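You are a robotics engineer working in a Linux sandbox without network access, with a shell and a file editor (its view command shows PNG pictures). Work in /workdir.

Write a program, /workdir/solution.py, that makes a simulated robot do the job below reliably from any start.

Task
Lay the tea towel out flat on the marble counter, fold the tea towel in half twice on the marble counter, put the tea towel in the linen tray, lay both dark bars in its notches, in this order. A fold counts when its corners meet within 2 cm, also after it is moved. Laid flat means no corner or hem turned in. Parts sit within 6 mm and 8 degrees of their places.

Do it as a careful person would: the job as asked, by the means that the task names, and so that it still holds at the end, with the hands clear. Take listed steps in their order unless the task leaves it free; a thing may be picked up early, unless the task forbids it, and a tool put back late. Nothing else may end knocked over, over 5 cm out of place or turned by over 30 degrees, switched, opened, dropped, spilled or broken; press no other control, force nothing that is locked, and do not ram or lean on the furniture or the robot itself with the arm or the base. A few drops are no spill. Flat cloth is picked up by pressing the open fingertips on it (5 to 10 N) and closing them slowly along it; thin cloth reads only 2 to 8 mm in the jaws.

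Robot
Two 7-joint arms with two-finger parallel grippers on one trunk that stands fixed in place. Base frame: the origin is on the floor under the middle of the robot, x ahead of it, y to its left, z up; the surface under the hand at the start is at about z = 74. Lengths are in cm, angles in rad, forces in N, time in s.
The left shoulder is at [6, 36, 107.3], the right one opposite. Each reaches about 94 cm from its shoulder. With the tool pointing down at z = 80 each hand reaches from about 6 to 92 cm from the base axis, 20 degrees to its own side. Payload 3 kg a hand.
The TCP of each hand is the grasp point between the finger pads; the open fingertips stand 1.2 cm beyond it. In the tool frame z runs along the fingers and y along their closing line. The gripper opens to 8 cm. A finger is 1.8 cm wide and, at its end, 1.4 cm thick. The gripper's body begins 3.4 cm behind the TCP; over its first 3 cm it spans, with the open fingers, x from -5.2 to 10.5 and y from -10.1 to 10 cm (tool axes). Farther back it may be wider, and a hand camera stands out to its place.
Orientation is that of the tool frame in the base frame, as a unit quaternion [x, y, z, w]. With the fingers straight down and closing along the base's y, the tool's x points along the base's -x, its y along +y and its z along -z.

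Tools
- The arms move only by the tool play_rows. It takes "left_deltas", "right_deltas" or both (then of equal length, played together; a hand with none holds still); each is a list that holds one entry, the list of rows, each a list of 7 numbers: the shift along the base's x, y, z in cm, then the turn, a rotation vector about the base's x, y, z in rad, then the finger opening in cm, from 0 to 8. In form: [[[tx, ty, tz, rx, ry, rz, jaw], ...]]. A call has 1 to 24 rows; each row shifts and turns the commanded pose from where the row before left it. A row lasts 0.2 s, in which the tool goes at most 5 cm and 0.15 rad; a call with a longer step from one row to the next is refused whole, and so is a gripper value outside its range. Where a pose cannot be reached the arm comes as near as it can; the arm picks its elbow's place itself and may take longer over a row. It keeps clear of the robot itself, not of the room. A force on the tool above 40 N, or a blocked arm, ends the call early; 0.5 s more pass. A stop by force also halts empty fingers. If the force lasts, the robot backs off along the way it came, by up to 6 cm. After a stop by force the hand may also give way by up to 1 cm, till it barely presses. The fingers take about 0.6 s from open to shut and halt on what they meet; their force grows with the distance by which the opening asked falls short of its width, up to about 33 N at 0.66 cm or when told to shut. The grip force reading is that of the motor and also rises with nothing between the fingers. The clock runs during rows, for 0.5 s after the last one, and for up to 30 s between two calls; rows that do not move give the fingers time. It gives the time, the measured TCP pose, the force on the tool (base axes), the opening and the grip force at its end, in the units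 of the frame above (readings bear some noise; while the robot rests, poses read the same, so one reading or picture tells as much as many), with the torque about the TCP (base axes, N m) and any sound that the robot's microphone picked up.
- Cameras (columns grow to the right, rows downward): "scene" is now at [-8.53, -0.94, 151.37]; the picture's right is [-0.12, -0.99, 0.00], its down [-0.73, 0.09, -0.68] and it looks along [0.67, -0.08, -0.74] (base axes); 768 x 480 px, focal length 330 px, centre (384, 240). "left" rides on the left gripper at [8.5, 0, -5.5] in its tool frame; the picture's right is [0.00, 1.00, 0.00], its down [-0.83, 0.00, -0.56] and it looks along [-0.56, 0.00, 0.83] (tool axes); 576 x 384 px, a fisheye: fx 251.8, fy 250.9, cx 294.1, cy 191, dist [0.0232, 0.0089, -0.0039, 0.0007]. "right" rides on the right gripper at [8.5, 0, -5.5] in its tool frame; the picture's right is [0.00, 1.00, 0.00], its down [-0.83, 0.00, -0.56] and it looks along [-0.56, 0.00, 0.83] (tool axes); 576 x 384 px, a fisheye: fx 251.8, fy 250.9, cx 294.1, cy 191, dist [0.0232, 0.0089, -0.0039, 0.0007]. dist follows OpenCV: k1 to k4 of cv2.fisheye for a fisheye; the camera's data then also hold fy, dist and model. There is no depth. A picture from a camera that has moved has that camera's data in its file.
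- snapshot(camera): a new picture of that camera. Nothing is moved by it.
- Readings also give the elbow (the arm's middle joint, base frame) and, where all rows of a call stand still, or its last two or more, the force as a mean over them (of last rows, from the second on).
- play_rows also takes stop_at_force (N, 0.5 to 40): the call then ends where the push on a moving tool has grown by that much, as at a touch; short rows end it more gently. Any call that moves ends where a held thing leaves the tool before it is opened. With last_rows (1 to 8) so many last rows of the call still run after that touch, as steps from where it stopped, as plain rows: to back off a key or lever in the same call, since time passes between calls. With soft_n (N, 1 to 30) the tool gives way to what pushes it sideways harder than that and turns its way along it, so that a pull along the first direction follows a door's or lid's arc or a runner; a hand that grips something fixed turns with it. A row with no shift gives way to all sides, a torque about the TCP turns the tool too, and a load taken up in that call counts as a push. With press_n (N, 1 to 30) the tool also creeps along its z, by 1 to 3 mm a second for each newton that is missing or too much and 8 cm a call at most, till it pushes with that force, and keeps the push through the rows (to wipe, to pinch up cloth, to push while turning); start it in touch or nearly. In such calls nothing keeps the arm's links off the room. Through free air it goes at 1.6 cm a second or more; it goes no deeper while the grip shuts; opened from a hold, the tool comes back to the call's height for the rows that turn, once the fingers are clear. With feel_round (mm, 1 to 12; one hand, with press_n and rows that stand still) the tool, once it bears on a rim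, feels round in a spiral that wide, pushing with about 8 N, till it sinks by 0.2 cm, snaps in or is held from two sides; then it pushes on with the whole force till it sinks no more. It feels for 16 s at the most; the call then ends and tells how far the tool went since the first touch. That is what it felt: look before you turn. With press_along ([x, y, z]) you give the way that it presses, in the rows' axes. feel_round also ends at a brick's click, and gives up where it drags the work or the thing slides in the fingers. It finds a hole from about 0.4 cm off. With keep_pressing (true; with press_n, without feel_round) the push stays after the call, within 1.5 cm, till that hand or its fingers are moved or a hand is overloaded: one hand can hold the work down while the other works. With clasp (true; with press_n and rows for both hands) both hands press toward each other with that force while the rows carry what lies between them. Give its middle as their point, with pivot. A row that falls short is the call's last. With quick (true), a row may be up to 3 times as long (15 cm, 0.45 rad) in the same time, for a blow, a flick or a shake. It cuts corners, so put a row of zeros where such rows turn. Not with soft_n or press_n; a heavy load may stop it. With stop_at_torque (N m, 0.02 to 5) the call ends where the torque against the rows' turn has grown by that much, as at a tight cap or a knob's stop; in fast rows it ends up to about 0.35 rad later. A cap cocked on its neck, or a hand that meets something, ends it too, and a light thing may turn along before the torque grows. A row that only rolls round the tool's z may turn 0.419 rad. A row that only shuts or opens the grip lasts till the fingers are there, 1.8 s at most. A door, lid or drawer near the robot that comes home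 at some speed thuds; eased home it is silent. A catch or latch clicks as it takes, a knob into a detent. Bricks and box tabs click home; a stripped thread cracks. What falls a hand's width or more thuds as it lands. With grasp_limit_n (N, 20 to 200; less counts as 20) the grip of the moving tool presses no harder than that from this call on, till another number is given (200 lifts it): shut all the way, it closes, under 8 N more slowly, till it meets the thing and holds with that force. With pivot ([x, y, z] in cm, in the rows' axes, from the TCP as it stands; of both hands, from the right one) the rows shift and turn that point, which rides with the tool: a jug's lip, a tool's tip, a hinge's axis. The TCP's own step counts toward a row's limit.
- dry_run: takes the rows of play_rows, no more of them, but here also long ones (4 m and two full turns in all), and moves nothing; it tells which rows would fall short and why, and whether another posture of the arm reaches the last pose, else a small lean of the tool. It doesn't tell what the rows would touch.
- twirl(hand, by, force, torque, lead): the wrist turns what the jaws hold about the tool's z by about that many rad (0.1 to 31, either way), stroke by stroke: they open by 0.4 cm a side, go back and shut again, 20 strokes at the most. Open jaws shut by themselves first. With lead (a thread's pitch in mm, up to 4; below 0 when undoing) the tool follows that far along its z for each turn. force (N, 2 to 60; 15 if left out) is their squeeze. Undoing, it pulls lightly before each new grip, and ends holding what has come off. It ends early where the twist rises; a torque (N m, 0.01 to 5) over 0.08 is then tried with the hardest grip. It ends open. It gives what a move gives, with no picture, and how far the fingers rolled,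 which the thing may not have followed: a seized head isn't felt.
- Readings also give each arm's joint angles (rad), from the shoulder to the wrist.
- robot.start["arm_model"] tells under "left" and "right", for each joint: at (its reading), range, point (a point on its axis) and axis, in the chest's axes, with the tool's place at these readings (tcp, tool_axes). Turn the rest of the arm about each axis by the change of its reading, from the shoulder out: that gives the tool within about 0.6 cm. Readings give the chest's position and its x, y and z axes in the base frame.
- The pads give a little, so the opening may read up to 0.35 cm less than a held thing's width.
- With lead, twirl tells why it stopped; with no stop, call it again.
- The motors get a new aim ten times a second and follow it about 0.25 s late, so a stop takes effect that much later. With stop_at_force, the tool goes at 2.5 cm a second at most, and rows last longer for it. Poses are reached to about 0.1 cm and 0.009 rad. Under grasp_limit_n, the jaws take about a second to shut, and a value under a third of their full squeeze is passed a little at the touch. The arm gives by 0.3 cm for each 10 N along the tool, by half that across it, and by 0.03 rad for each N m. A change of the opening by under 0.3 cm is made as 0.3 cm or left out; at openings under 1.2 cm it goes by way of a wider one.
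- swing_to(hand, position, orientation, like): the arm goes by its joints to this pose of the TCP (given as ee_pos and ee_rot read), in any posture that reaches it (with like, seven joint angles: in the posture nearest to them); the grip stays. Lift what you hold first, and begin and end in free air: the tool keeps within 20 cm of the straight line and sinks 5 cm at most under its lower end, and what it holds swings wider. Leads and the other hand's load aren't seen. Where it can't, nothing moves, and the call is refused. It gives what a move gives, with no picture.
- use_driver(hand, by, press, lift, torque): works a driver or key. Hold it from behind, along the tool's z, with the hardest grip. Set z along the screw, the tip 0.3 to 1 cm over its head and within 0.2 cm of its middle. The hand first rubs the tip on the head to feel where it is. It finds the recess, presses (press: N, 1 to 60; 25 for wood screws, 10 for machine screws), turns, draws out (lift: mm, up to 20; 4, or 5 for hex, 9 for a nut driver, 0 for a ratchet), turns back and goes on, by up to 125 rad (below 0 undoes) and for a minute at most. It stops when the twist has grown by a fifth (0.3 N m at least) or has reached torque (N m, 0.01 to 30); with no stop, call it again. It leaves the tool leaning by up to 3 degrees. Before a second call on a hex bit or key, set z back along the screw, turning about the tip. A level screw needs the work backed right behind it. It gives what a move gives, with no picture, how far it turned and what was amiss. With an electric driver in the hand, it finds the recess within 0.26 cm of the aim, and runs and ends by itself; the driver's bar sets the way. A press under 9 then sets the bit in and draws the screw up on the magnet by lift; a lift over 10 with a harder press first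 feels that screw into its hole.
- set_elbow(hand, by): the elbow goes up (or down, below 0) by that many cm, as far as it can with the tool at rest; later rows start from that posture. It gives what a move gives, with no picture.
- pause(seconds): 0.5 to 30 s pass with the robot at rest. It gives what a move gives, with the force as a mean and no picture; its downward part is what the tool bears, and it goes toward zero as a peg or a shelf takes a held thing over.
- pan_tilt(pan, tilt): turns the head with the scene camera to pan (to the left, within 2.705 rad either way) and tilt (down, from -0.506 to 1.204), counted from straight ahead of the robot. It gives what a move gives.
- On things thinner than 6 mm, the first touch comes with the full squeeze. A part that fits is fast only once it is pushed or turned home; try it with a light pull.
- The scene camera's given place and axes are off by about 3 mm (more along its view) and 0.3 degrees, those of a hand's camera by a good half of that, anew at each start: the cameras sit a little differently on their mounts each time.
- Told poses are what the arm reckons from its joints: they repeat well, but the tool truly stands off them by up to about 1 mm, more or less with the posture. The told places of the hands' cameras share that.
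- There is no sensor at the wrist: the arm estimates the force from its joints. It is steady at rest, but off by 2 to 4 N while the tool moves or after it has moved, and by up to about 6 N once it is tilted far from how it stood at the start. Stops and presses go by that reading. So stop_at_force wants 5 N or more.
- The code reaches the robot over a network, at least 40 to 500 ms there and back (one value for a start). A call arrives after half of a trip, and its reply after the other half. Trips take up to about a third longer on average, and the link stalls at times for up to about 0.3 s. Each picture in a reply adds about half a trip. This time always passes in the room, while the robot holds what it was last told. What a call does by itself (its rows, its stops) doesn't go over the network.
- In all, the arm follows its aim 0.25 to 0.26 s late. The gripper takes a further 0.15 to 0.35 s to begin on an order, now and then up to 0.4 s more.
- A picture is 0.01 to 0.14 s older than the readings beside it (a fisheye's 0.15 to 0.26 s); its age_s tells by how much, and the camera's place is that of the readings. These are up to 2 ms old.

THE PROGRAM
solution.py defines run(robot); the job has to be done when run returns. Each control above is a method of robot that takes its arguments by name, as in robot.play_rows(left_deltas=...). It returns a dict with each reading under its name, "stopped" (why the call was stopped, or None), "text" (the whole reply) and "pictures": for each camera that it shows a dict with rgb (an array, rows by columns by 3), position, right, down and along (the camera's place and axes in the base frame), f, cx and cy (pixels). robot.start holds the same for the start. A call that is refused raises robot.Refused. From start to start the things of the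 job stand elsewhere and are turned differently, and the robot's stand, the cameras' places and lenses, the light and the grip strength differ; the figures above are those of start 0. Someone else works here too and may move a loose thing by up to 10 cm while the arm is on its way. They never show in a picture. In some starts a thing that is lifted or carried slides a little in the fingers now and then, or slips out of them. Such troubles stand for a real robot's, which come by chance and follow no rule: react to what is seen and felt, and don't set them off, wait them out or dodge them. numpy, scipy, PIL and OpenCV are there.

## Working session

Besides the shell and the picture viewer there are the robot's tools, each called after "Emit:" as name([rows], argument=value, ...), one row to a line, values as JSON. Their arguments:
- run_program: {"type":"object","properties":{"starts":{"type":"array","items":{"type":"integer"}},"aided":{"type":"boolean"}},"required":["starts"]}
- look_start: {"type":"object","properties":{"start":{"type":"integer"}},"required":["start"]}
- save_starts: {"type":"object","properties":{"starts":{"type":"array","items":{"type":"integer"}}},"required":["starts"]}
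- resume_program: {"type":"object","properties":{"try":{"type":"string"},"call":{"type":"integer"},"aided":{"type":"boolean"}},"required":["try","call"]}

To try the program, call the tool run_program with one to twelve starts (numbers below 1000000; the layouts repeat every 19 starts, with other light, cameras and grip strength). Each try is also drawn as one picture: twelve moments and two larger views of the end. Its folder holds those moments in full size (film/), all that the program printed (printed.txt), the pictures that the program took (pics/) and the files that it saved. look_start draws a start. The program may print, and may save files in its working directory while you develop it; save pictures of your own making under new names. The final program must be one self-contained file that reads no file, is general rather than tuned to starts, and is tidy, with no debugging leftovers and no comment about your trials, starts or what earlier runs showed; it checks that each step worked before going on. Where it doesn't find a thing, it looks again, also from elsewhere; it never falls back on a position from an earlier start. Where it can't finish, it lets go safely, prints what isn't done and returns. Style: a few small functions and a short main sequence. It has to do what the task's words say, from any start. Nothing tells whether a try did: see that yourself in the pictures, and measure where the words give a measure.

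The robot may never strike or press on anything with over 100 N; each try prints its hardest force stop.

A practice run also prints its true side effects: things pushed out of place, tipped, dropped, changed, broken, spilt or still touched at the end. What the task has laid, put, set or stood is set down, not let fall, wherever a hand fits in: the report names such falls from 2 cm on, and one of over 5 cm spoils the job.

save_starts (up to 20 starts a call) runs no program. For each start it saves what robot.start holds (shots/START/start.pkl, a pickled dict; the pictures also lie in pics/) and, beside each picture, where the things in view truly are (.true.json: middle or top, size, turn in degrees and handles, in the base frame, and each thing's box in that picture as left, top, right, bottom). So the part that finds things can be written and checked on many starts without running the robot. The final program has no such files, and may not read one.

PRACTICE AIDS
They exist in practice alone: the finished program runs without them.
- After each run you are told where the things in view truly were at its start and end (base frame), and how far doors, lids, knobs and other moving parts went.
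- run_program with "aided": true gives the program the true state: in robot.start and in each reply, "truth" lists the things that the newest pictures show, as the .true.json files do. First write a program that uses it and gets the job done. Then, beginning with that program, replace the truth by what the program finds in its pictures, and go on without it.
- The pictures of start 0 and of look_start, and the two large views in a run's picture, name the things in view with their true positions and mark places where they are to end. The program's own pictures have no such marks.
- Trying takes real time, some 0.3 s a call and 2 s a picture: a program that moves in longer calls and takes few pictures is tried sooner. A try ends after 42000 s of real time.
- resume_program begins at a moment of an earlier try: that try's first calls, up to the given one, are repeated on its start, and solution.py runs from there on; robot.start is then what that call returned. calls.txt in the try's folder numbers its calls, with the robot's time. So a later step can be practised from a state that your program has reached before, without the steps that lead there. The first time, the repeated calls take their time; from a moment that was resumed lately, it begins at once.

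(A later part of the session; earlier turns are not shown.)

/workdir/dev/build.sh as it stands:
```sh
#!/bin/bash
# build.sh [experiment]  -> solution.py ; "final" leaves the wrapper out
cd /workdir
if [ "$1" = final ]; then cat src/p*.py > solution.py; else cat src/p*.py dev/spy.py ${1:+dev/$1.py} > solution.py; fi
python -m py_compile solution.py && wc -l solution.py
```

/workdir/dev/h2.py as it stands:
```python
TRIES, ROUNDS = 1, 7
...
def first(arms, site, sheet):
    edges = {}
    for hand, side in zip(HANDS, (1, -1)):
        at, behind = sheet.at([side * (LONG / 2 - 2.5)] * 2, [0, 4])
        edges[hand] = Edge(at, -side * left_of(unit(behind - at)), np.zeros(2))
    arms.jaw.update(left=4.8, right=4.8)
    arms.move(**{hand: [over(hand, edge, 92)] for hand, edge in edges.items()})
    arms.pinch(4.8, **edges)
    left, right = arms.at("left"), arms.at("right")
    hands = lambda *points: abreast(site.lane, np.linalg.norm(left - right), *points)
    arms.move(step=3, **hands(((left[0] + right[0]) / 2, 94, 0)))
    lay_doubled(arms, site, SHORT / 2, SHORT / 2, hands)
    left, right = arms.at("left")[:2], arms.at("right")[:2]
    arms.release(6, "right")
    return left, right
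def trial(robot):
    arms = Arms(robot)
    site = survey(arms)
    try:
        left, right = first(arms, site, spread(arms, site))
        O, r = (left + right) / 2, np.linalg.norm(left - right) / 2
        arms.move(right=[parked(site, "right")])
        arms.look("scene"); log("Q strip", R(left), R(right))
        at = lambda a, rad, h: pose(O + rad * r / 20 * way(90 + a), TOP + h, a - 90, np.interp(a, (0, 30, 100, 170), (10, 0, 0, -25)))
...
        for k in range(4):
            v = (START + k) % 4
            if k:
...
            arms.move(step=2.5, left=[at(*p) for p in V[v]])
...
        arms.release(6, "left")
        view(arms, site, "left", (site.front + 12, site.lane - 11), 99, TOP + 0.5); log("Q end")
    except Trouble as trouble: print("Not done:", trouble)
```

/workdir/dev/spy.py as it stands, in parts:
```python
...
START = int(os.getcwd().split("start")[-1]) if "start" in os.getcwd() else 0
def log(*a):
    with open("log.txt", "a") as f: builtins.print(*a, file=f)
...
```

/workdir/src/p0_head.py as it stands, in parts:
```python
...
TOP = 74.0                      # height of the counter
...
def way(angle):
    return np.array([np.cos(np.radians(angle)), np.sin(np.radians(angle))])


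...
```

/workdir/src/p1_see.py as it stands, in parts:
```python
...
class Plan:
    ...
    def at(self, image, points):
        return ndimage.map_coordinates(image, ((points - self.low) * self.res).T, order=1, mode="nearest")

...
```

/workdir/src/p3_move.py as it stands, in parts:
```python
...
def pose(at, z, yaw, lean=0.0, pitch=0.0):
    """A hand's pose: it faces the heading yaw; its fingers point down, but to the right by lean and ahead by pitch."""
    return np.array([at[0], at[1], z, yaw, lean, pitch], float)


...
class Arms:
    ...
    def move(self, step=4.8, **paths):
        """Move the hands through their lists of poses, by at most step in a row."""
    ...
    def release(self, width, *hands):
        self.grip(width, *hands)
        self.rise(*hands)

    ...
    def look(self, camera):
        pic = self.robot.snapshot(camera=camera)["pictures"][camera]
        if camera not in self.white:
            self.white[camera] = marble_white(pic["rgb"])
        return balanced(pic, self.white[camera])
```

```bash
cd /workdir; python - <<'E'
t=open('dev/h2.py').read()
a=t.index('V = ['); b=t.index('def first')
t=t[:a]+'''V = [[(0,19,6),(25,17,10),(60,15,13),(110,15,13),(140,17,10),(160,19,6),(172,19.8,4.3),(180,20,3.8)],
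     [(0,19.5,5),(25,18,8),(60,17,10),(110,17,10),(140,18,8),(160,19.3,5.5),(180,20,3.8)],
     [(0,17,10),(30,12,15.5),(70,10,17),(110,12,15),(140,15.5,12),(160,18,8),(172,19.3,5),(180,20,3.8)],
     [(0,17,10),(30,12,15.5),(70,13,15),(110,16,12),(140,17.5,9.5),(160,19,6),(180,20,3.8)]]
'''+t[b:]
a=t.index('        at = lambda a, rad'); b=t.index('        arms.release(6, "left")')
t=t[:a]+'''        at = lambda a, rad, h: pose(O + rad * r / 20 * way(90 + a), TOP + h, a - 90, np.interp(a, (0, 30, 100, 170), (10, 0, 0, -25)))
        back = lambda a, rad, h: pose(O + rad * r / 20 * way(270 - a), TOP + h, 90 - a, -np.interp(a, (0, 30, 100, 170), (10, 0, 0, -25)))
        for k in range(4):
            v = (START + k) % 4
            if k:
                arms.move(step=2.5, left=[back(*p) for p in V[0]])
                log("Q strip")
            arms.move(step=2.5, left=[at(*p) for p in V[v]])
            arms.look("left"); log("Q v%d" % v)
'''+t[b:]
open('dev/h2.py','w').write(t)
E
dev/build.sh h2
```

```text
1381 solution.py
```

Emit:
run_program(starts=[180,181,182,183,184,185,186,187,188,189,190,191], aided=true)

```text
start 180: the program ran to its end; ended at 241 s after 109 calls; force stops 1, the hardest at 40 N; side effects: tea towel is still touched; picture: runs/062_start180/film.png
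truly, at the start (base frame, cm): tea towel middle [51.8, 35.2, 76.2], its own corners [[35.4, 32.4, 74.1], [49.0, 28.6, 74.1], [62.5, 42.7, 74.1], [57.3, 38.6, 77.5]], 21% lying open; marble counter top [64.9, 1.0, 74.0], turned 90.0 degrees; linen tray top [63.5, -37.0, 74.8], turned -90.0 degrees; dark bar middle [39.1, -29.6, 74.8], turned -92.0 degrees; dark bar middle [45.3, -44.2, 74.8], turned -96.0 degrees; mailer leaflet middle [77.1, 3.1, 88.7], turned -77.0 degrees; linen tray middle [63.5, -37.0, 76.3], turned -90.0 degrees; pusher block middle [64.0, 57.5, 75.8], turned -90.0 degrees; thick washer middle [56.5, 58.5, 74.4], turned -90.0 degrees; wing nut middle [45.0, 57.5, 75.2], turned -120.0 degrees; thick washer middle [57.5, 65.0, 74.4], turned -90.0 degrees
truly, at the end (base frame, cm): tea towel middle [50.7, 18.4, 75.0], its own corners [[63.6, 40.9, 74.1], [67.5, -3.6, 74.1], [33.7, -3.3, 74.0], [38.2, 41.7, 74.1]], 85% lying open; marble counter top [64.9, 1.0, 74.0], turned 90.0 degrees; linen tray top [63.5, -37.0, 74.8], turned -90.0 degrees; dark bar middle [39.1, -29.6, 74.8], turned -92.0 degrees; dark bar middle [45.3, -44.2, 74.8], turned -96.0 degrees; wing nut middle [45.0, 57.5, 75.2], turned -120.0 degrees; thick washer middle [56.5, 58.5, 74.4], turned -90.0 degrees; pusher block middle [64.0, 57.5, 75.8], turned -90.0 degrees; mailer leaflet middle [77.1, 3.1, 88.7], turned -77.0 degrees; wing nut middle [49.5, 64.5, 75.2], turned -70.0 degrees; thick washer middle [57.5, 65.0, 74.4], turned -90.0 degrees; follower disc middle [68.0, 65.0, 75.8], turned -90.0 degrees; linen tray middle [63.5, -37.0, 76.3], turned -90.0 degrees; blue mailer front wall middle [51.1, -0.4, 40.1], turned to 0.0 degrees (shut 90.0, open 0.0); blue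 mailer right front ear middle [46.6, -9.7, 40.1], turned to -0.0 degrees (shut 90.0, open 0.0); press bar middle [43.5, 80.0, 74.9], turned -88.0 degrees
truly, parts that move: blue mailer front wall turns from 90 (shut) to 0 (open) degrees: 0 at the start, 0 to 0 on the way, 0 at the end; blue mailer right front ear turns from 90 (shut) to 0 (open) degrees: -0 at the start, -0 to -0 on the way, -0 at the end; blue mailer right outer wall turns from 90 (shut) to 0 (open) degrees: -0 at the start, -0 to -0 on the way, -0 at the end

start 181: the program ran to its end; ended at 201 s after 89 calls; force stops 0; side effects: none; picture: runs/062_start181/film.png
truly, at the start (base frame, cm): tea towel middle [63.5, 40.9, 75.9], its own corners [[47.8, 39.8, 74.1], [59.5, 34.5, 74.1], [73.6, 47.8, 74.1], [64.0, 48.0, 74.3]], 23% lying open; marble counter top [74.9, 1.0, 74.0], turned 90.0 degrees; linen tray top [73.5, -37.0, 74.8], turned -90.0 degrees; dark bar middle [47.9, -31.1, 74.8], turned -93.0 degrees; dark bar middle [55.3, -25.4, 74.8], turned 82.0 degrees; linen tray middle [73.5, -37.0, 76.3], turned -90.0 degrees; grounds drawer middle [56.4, -62.8, 76.3], turned -90.0 degrees
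truly, at the end (base frame, cm): tea towel middle [58.1, 6.7, 74.4], its own corners [[49.6, -4.5, 75.0], [49.9, -3.6, 74.2], [49.9, -4.2, 74.1], [49.5, -3.7, 75.3]], 26% lying open; marble counter top [74.9, 1.0, 74.0], turned 90.0 degrees; linen tray top [73.5, -37.0, 74.8], turned -90.0 degrees; dark bar middle [47.9, -31.1, 74.8], turned -93.0 degrees; dark bar middle [55.3, -25.4, 74.8], turned 82.0 degrees; linen tray middle [73.5, -37.0, 76.3], turned -90.0 degrees; mailer leaflet middle [92.6, 14.0, 88.7], turned -85.0 degrees
truly, parts that move: blue mailer front wall turns from 90 (shut) to 0 (open) degrees: 0 at the start, 0 to 0 on the way, 0 at the end; blue mailer right front ear turns from 90 (shut) to 0 (open) degrees: -0 at the start, -0 to -0 on the way, -0 at the end; blue mailer right outer wall turns from 90 (shut) to 0 (open) degrees: -0 at the start, -0 to -0 on the way, -0 at the end; blue mailer right inner wall turns from 90 (shut) to 0 (open) degrees: -0 at the start, -0 to -0 on the way, -0 at the end

start 182: the program ran to its end; ended at 231 s after 102 calls; force stops 0; side effects: none; picture: runs/062_start182/film.png
truly, at the start (base frame, cm): tea towel middle [64.5, 23.9, 76.0], its own corners [[48.5, 22.6, 74.1], [63.2, 17.3, 74.1], [74.0, 31.6, 74.1], [65.2, 24.5, 80.3]], 22% lying open; marble counter top [70.0, -14.0, 74.0], turned 90.0 degrees; linen tray top [68.5, -52.0, 74.8], turned -90.0 degrees; dark bar middle [44.5, -38.0, 74.8], turned 82.0 degrees; dark bar middle [49.6, -50.7, 74.8], turned -90.0 degrees; linen tray middle [68.5, -52.0, 76.3], turned -90.0 degrees; mailer leaflet middle [93.7, -24.3, 88.7], turned -90.0 degrees; pusher block middle [69.0, 42.5, 75.8], turned -90.0 degrees
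truly, at the end (base frame, cm): tea towel middle [52.9, -3.6, 74.4], its own corners [[44.4, -14.6, 74.9], [44.5, -14.2, 74.3], [44.6, -14.6, 74.1], [44.3, -13.7, 75.2]], 25% lying open; marble counter top [70.0, -14.0, 74.0], turned 90.0 degrees; linen tray top [68.5, -52.0, 74.8], turned -90.0 degrees; dark bar middle [44.5, -38.0, 74.8], turned 82.0 degrees; dark bar middle [49.6, -50.7, 74.8], turned -90.0 degrees; linen tray middle [68.5, -52.0, 76.3], turned -90.0 degrees
truly, parts that move: blue mailer left front ear turns from 90 (shut) to 0 (open) degrees: -0 at the start, -0 to -0 on the way, -0 at the end; blue mailer front wall turns from 90 (shut) to 0 (open) degrees: 0 at the start, 0 to 0 on the way, 0 at the end; blue mailer right front ear turns from 90 (shut) to 0 (open) degrees: -0 at the start, -0 to -0 on the way, -0 at the end; blue mailer right outer wall turns from 90 (shut) to 0 (open) degrees: -0 at the start, -0 to -0 on the way, -0 at the end; blue mailer right inner wall turns from 90 (shut) to 0 (open) degrees: -0 at the start, -0 to -0 on the way, -0 at the end

start 183: the program ran to its end; ended at 412 s after 163 calls; force stops 0; side effects: none; picture: runs/062_start183/film.png
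truly, at the start (base frame, cm): tea towel middle [59.9, 36.0, 76.1], its own corners [[44.1, 34.7, 74.1], [58.9, 29.5, 74.1], [69.5, 43.6, 74.1], [64.8, 41.6, 75.9]], 23% lying open; marble counter top [69.9, 1.0, 74.0], turned 90.0 degrees; linen tray top [68.5, -37.0, 74.8], turned -90.0 degrees; dark bar middle [44.8, -37.5, 74.8], turned -93.0 degrees; dark bar middle [51.1, -37.2, 74.8], turned -95.0 degrees; linen tray middle [68.5, -37.0, 76.3], turned -90.0 degrees; mailer leaflet middle [89.1, 0.4, 88.7], turned -80.0 degrees; grounds drawer middle [51.4, -62.8, 76.3], turned -90.0 degrees
truly, at the end (base frame, cm): tea towel middle [53.4, 6.3, 74.4], its own corners [[44.7, -4.7, 74.1], [48.5, 7.1, 75.4], [44.9, -5.5, 75.1], [44.7, -4.4, 75.0]], 26% lying open; marble counter top [69.9, 1.0, 74.0], turned 90.0 degrees; linen tray top [68.5, -37.0, 74.8], turned -90.0 degrees; dark bar middle [44.8, -37.5, 74.8], turned -93.0 degrees; dark bar middle [51.1, -37.2, 74.8], turned -95.0 degrees; linen tray middle [68.5, -37.0, 76.3], turned -90.0 degrees; mailer leaflet middle [89.1, 0.4, 88.7], turned -80.0 degrees
truly, parts that move: blue mailer front wall turns from 90 (shut) to 0 (open) degrees: 0 at the start, 0 to 0 on the way, 0 at the end; blue mailer right front ear turns from 90 (shut) to 0 (open) degrees: -0 at the start, -0 to -0 on the way, -0 at the end

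start 184: the program ran to its end; ended at 399 s after 177 calls; force stops 0; side effects: none; picture: runs/062_start184/film.png
truly, at the start (base frame, cm): tea towel middle [67.9, 36.0, 76.0], its own corners [[52.7, 33.6, 74.1], [67.1, 29.3, 74.1], [78.0, 43.3, 74.1], [72.1, 41.9, 76.0]], 21% lying open; marble counter top [79.9, 1.0, 74.0], turned 90.0 degrees; linen tray top [78.5, -37.0, 74.8], turned -90.0 degrees; dark bar middle [55.4, -30.2, 74.8], turned -90.0 degrees; dark bar middle [60.0, -37.9, 74.8], turned -91.0 degrees; linen tray middle [78.5, -37.0, 76.3], turned -90.0 degrees
truly, at the end (base frame, cm): tea towel middle [70.0, 18.9, 74.1], its own corners [[51.9, 41.6, 74.1], [52.6, -3.8, 74.1], [87.4, -3.6, 74.1], [87.2, 41.1, 74.1]], 99% lying open; marble counter top [79.9, 1.0, 74.0], turned 90.0 degrees; linen tray top [78.5, -37.0, 74.8], turned -90.0 degrees; dark bar middle [55.4, -30.2, 74.8], turned -90.0 degrees; dark bar middle [60.0, -37.9, 74.8], turned -91.0 degrees; mailer leaflet middle [98.8, 4.7, 88.7], turned -95.0 degrees; pusher block middle [79.0, 57.5, 75.8], turned -90.0 degrees; thick washer middle [71.5, 58.5, 74.4], turned -90.0 degrees; follower disc middle [83.0, 65.0, 75.8], turned -90.0 degrees; wing nut middle [60.0, 57.5, 75.2], turned -120.0 degrees; thick washer middle [72.5, 65.0, 74.4], turned -90.0 degrees; wing nut middle [64.5, 64.5, 75.2], turned -70.0 degrees; linen tray middle [78.5, -37.0, 76.3], turned -90.0 degrees
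truly, parts that move: blue mailer left front ear turns from 90 (shut) to 0 (open) degrees: -0 at the start, -0 to -0 on the way, -0 at the end; blue mailer front wall turns from 90 (shut) to 0 (open) degrees: 0 at the start, 0 to 0 on the way, 0 at the end

start 185: the program ran to its end; ended at 224 s after 94 calls; force stops 0; side effects: none; picture: runs/062_start185/film.png
truly, at the start (base frame, cm): tea towel middle [61.7, 40.0, 75.9], its own corners [[45.5, 37.3, 74.1], [60.0, 33.6, 74.1], [71.1, 49.2, 74.1], [65.2, 47.1, 75.0]], 23% lying open; marble counter top [74.9, 6.0, 74.0], turned 90.0 degrees; linen tray top [73.5, -32.0, 74.8], turned -90.0 degrees; dark bar middle [50.5, -26.4, 74.8], turned -93.0 degrees; dark bar middle [54.5, -30.7, 74.8], turned -90.0 degrees; linen tray middle [73.5, -32.0, 76.3], turned -90.0 degrees; mailer leaflet middle [89.5, 16.8, 88.7], turned -84.0 degrees; grounds drawer middle [56.4, -57.8, 76.3], turned -90.0 degrees
truly, at the end (base frame, cm): tea towel middle [58.2, 9.3, 74.4], its own corners [[50.1, -2.4, 75.0], [49.9, -1.3, 74.4], [49.9, -1.9, 74.3], [49.3, -0.3, 75.3]], 26% lying open; marble counter top [74.9, 6.0, 74.0], turned 90.0 degrees; linen tray top [73.5, -32.0, 74.8], turned -90.0 degrees; dark bar middle [50.5, -26.4, 74.8], turned -93.0 degrees; dark bar middle [54.5, -30.7, 74.8], turned -90.0 degrees; mailer leaflet middle [89.5, 16.8, 88.7], turned -84.0 degrees; linen tray middle [73.5, -32.0, 76.3], turned -90.0 degrees
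truly, parts that move: blue mailer left inner wall turns from 90 (shut) to 0 (open) degrees: -0 at the start, -0 to -0 on the way, -0 at the end; blue mailer left wall top turns from 90 (shut) to 0 (open) degrees: -0 at the start, -0 to -0 on the way, -0 at the end; blue mailer left outer wall turns from 90 (shut) to 0 (open) degrees: -0 at the start, -0 to -0 on the way, -0 at the end; blue mailer left front ear turns from 90 (shut) to 0 (open) degrees: -0 at the start, -0 to -0 on the way, -0 at the end; blue mailer front wall turns from 90 (shut) to 0 (open) degrees: 0 at the start, 0 to 0 on the way, 0 at the end

start 186: the program ran to its end; ended at 205 s after 91 calls; force stops 0; side effects: none; picture: runs/062_start186/film.png
truly, at the start (base frame, cm): tea towel middle [73.4, 42.6, 76.2], its own corners [[57.6, 40.1, 74.1], [70.2, 36.0, 74.1], [83.6, 50.1, 74.1], [77.6, 47.2, 78.1]], 21% lying open; marble counter top [79.9, 6.0, 74.0], turned 90.0 degrees; linen tray top [78.5, -32.0, 74.8], turned -90.0 degrees; dark bar middle [55.4, -19.7, 74.8], turned -96.0 degrees; dark bar middle [61.2, -32.0, 74.8], turned -91.0 degrees; linen tray middle [78.5, -32.0, 76.3], turned -90.0 degrees; wing nut middle [60.0, 62.5, 75.2], turned -120.0 degrees; thick washer middle [71.5, 63.5, 74.4], turned -90.0 degrees
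truly, at the end (base frame, cm): tea towel middle [63.1, 9.3, 74.4], its own corners [[55.4, -2.5, 74.6], [54.8, -1.2, 74.8], [54.8, -2.2, 74.1], [54.4, -0.3, 75.0]], 26% lying open; marble counter top [79.9, 6.0, 74.0], turned 90.0 degrees; linen tray top [78.5, -32.0, 74.8], turned -90.0 degrees; dark bar middle [55.4, -19.7, 74.8], turned -96.0 degrees; dark bar middle [61.2, -32.0, 74.8], turned -91.0 degrees; linen tray middle [78.5, -32.0, 76.3], turned -90.0 degrees; mailer leaflet middle [96.9, 2.9, 88.7], turned -102.0 degrees; grounds drawer middle [61.4, -57.8, 76.3], turned -90.0 degrees
truly, parts that move: blue mailer left inner wall turns from 90 (shut) to 0 (open) degrees: -0 at the start, -0 to -0 on the way, -0 at the end; blue mailer left outer wall turns from 90 (shut) to 0 (open) degrees: -0 at the start, -0 to -0 on the way, -0 at the end; blue mailer left front ear turns from 90 (shut) to 0 (open) degrees: -0 at the start, -0 to -0 on the way, -0 at the end; blue mailer front wall turns from 90 (shut) to 0 (open) degrees: 0 at the start, 0 to 0 on the way, 0 at the end; blue mailer right front ear turns from 90 (shut) to 0 (open) degrees: -0 at the start, -0 to -0 on the way, -0 at the end

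start 187: the program ran to its end; ended at 208 s after 89 calls; force stops 0; side effects: none; picture: runs/062_start187/film.png
truly, at the start (base frame, cm): tea towel middle [75.2, 31.8, 76.0], its own corners [[59.0, 34.9, 74.1], [70.8, 25.8, 74.1], [86.5, 35.0, 74.1], [82.3, 37.4, 74.1]], 23% lying open; marble counter top [75.0, -4.0, 74.0], turned 90.0 degrees; linen tray top [73.5, -42.0, 74.8], turned -90.0 degrees; dark bar middle [48.3, -41.6, 74.8], turned -94.0 degrees; dark bar middle [54.2, -33.8, 74.8], turned -98.0 degrees; linen tray middle [73.5, -42.0, 76.3], turned -90.0 degrees; grounds drawer middle [56.4, -67.8, 76.3], turned -90.0 degrees; copper hopper middle [70.5, -67.8, 76.3], turned -90.0 degrees
truly, at the end (base frame, cm): tea towel middle [57.9, 1.0, 74.3], its own corners [[49.2, -9.6, 74.8], [49.1, -9.4, 74.3], [49.1, -10.0, 74.1], [49.4, -9.3, 74.9]], 26% lying open; marble counter top [75.0, -4.0, 74.0], turned 90.0 degrees; linen tray top [73.5, -42.0, 74.8], turned -90.0 degrees; dark bar middle [48.3, -41.6, 74.8], turned -94.0 degrees; dark bar middle [54.2, -33.8, 74.8], turned -98.0 degrees; mailer leaflet middle [89.1, -5.5, 88.7], turned -107.0 degrees; linen tray middle [73.5, -42.0, 76.3], turned -90.0 degrees
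truly, parts that move: blue mailer left inner wall turns from 90 (shut) to 0 (open) degrees: -0 at the start, -0 to -0 on the way, -0 at the end; blue mailer left front ear turns from 90 (shut) to 0 (open) degrees: -0 at the start, -0 to -0 on the way, -0 at the end; blue mailer left outer wall turns from 90 (shut) to 0 (open) degrees: -0 at the start, -0 to -0 on the way, -0 at the end; blue mailer front wall turns from 90 (shut) to 0 (open) degrees: -0 at the start, -0 to -0 on the way, -0 at the end; blue mailer right front ear turns from 90 (shut) to 0 (open) degrees: -0 at the start, -0 to -0 on the way, -0 at the end; blue mailer right outer wall turns from 90 (shut) to 0 (open) degrees: -0 at the start, -0 to -0 on the way, -0 at the end; blue mailer right inner wall turns from 90 (shut) to 0 (open) degrees: -0 at the start, -0 to -0 on the way, -0 at the end

start 188: the program ran to its end; ended at 243 s after 107 calls; force stops 0; side effects: none; picture: runs/062_start188/film.png
truly, at the start (base frame, cm): tea towel middle [60.0, 28.2, 76.1], its own corners [[44.4, 31.5, 74.1], [56.0, 22.7, 74.1], [70.5, 32.5, 74.1], [65.5, 33.4, 78.6]], 22% lying open; marble counter top [70.0, -4.0, 74.0], turned 90.0 degrees; linen tray top [68.5, -42.0, 74.8], turned -90.0 degrees; dark bar middle [45.0, -40.8, 74.8], turned -95.0 degrees; dark bar middle [50.9, -41.0, 74.8], turned 92.0 degrees; mailer leaflet middle [86.6, 6.6, 88.7], turned -77.0 degrees; linen tray middle [68.5, -42.0, 76.3], turned -90.0 degrees; wing nut middle [50.0, 52.5, 75.2], turned -120.0 degrees; pusher block middle [69.0, 52.5, 75.8], turned -90.0 degrees; thick washer middle [61.5, 53.5, 74.4], turned -90.0 degrees; wing nut middle [54.5, 59.5, 75.2], turned -70.0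 degrees
truly, at the end (base frame, cm): tea towel middle [52.9, 1.5, 74.3], its own corners [[44.1, -9.2, 74.8], [44.4, -9.1, 74.3], [44.4, -9.8, 74.1], [44.3, -8.4, 75.0]], 26% lying open; marble counter top [70.0, -4.0, 74.0], turned 90.0 degrees; linen tray top [68.5, -42.0, 74.8], turned -90.0 degrees; dark bar middle [45.0, -40.8, 74.8], turned -95.0 degrees; dark bar middle [50.9, -41.0, 74.8], turned 92.0 degrees; linen tray middle [68.5, -42.0, 76.3], turned -90.0 degrees; mailer leaflet middle [86.6, 6.6, 88.7], turned -77.0 degrees
truly, parts that move: blue mailer left inner wall turns from 90 (shut) to 0 (open) degrees: -0 at the start, -0 to -0 on the way, -0 at the end; blue mailer left outer wall turns from 90 (shut) to 0 (open) degrees: -0 at the start, -0 to -0 on the way, -0 at the end; blue mailer left front ear turns from 90 (shut) to 0 (open) degrees: -0 at the start, -0 to -0 on the way, -0 at the end; blue mailer front wall turns from 90 (shut) to 0 (open) degrees: 0 at the start, 0 to 0 on the way, 0 at the end

start 189: the program ran to its end; ended at 229 s after 89 calls; force stops 0; side effects: none; picture: runs/062_start189/film.png
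truly, at the start (base frame, cm): tea towel middle [65.3, 27.7, 76.3], its own corners [[49.5, 24.3, 74.1], [63.8, 21.2, 74.1], [73.7, 34.7, 74.1], [64.4, 26.8, 80.0]], 20% lying open; marble counter top [75.0, -4.0, 74.0], turned 90.0 degrees; linen tray top [73.5, -42.0, 74.8], turned -90.0 degrees; dark bar middle [49.6, -42.7, 74.8], turned -96.0 degrees; dark bar middle [55.5, -33.5, 74.8], turned -87.0 degrees; linen tray middle [73.5, -42.0, 76.3], turned -90.0 degrees
truly, at the end (base frame, cm): tea towel middle [58.5, 2.0, 74.4], its own corners [[50.8, -9.8, 74.8], [49.9, -8.3, 74.8], [50.1, -9.3, 74.1], [50.1, -7.1, 75.2]], 25% lying open; marble counter top [75.0, -4.0, 74.0], turned 90.0 degrees; linen tray top [73.5, -42.0, 74.8], turned -90.0 degrees; dark bar middle [49.6, -42.7, 74.8], turned -96.0 degrees; dark bar middle [55.5, -33.5, 74.8], turned -87.0 degrees; linen tray middle [73.5, -42.0, 76.3], turned -90.0 degrees; mailer leaflet middle [96.8, -5.2, 88.7], turned -86.0 degrees
truly, parts that move: blue mailer front wall turns from 90 (shut) to 0 (open) degrees: 0 at the start, 0 to 0 on the way, 0 at the end; blue mailer right front ear turns from 90 (shut) to 0 (open) degrees: -0 at the start, -0 to -0 on the way, -0 at the end

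start 190: the program ran to its end; ended at 196 s after 89 calls; force stops 0; side effects: none; picture: runs/062_start190/film.png
truly, at the start (base frame, cm): tea towel middle [66.6, 24.0, 76.1], its own corners [[51.0, 19.4, 74.1], [65.8, 16.9, 74.1], [74.7, 32.6, 74.1], [68.4, 25.5, 81.4]], 22% lying open; marble counter top [75.0, -9.0, 74.0], turned 90.0 degrees; linen tray top [73.5, -47.0, 74.8], turned -90.0 degrees; dark bar middle [51.5, -42.7, 74.8], turned -93.0 degrees; dark bar middle [56.5, -46.5, 74.8], turned -92.0 degrees; linen tray middle [73.5, -47.0, 76.3], turned -90.0 degrees
truly, at the end (base frame, cm): tea towel middle [58.6, -4.0, 74.4], its own corners [[50.0, -15.5, 74.1], [50.6, -13.9, 74.7], [50.3, -14.5, 74.1], [50.0, -14.9, 75.4]], 26% lying open; marble counter top [75.0, -9.0, 74.0], turned 90.0 degrees; linen tray top [73.5, -47.0, 74.8], turned -90.0 degrees; dark bar middle [51.5, -42.7, 74.8], turned -93.0 degrees; dark bar middle [56.5, -46.5, 74.8], turned -92.0 degrees; linen tray middle [73.5, -47.0, 76.3], turned -90.0 degrees; mailer leaflet middle [93.9, -11.1, 88.7], turned -78.0 degrees
truly, parts that move: blue mailer left inner wall turns from 90 (shut) to 0 (open) degrees: -0 at the start, -0 to -0 on the way, -0 at the end; blue mailer left front ear turns from 90 (shut) to 0 (open) degrees: -0 at the start, -0 to -0 on the way, -0 at the end; blue mailer front wall turns from 90 (shut) to 0 (open) degrees: 0 at the start, 0 to 0 on the way, 0 at the end

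start 191: the program ran to its end; ended at 267 s after 102 calls; force stops 0; side effects: none; picture: runs/062_start191/film.png
truly, at the start (base frame, cm): tea towel middle [62.6, 39.8, 76.1], its own corners [[47.0, 38.2, 74.1], [60.8, 33.1, 74.1], [70.7, 47.9, 74.1], [62.8, 39.2, 79.0]], 21% lying open; marble counter top [64.9, 1.0, 74.0], turned 90.0 degrees; linen tray top [63.5, -37.0, 74.8], turned -90.0 degrees; dark bar middle [41.1, -30.4, 74.8], turned -88.0 degrees; dark bar middle [45.8, -35.5, 74.8], turned -91.0 degrees; linen tray middle [63.5, -37.0, 76.3], turned -90.0 degrees; mailer leaflet middle [78.6, 12.8, 88.7], turned -93.0 degrees; pusher block middle [64.0, 57.5, 75.8], turned -90.0 degrees; hopper lid middle [70.5, -58.3, 74.7], turned -90.0 degrees; copper hopper middle [60.5, -62.8, 76.3], turned -90.0 degrees; thick washer middle [56.5, 58.5, 74.4], turned -90.0 degrees; grounds drawer middle [46.4, -62.8, 76.3], turned -90.0 degrees; wing nut middle [45.0, 57.5, 75.2], turned -120.0 degrees
truly, at the end (base frame, cm): tea towel middle [48.2, 5.5, 74.3], its own corners [[39.4, -4.7, 74.4], [39.7, -5.2, 74.3], [39.6, -5.6, 74.1], [40.6, -3.6, 74.6]], 26% lying open; marble counter top [64.9, 1.0, 74.0], turned 90.0 degrees; linen tray top [63.5, -37.0, 74.8], turned -90.0 degrees; dark bar middle [41.1, -30.4, 74.8], turned -88.0 degrees; dark bar middle [45.8, -35.5, 74.8], turned -91.0 degrees; mailer leaflet middle [78.6, 12.8, 88.7], turned -93.0 degrees; linen tray middle [63.5, -37.0, 76.3], turned -90.0 degrees
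truly, parts that move: blue mailer left inner wall turns from 90 (shut) to 0 (open) degrees: -0 at the start, -0 to -0 on the way, -0 at the end; blue mailer left outer wall turns from 90 (shut) to 0 (open) degrees: -0 at the start, -0 to -0 on the way, -0 at the end; blue mailer left front ear turns from 90 (shut) to 0 (open) degrees: -0 at the start, -0 to -0 on the way, -0 at the end; blue mailer front wall turns from 90 (shut) to 0 (open) degrees: 0 at the start, 0 to 0 on the way, 0 at the end
```

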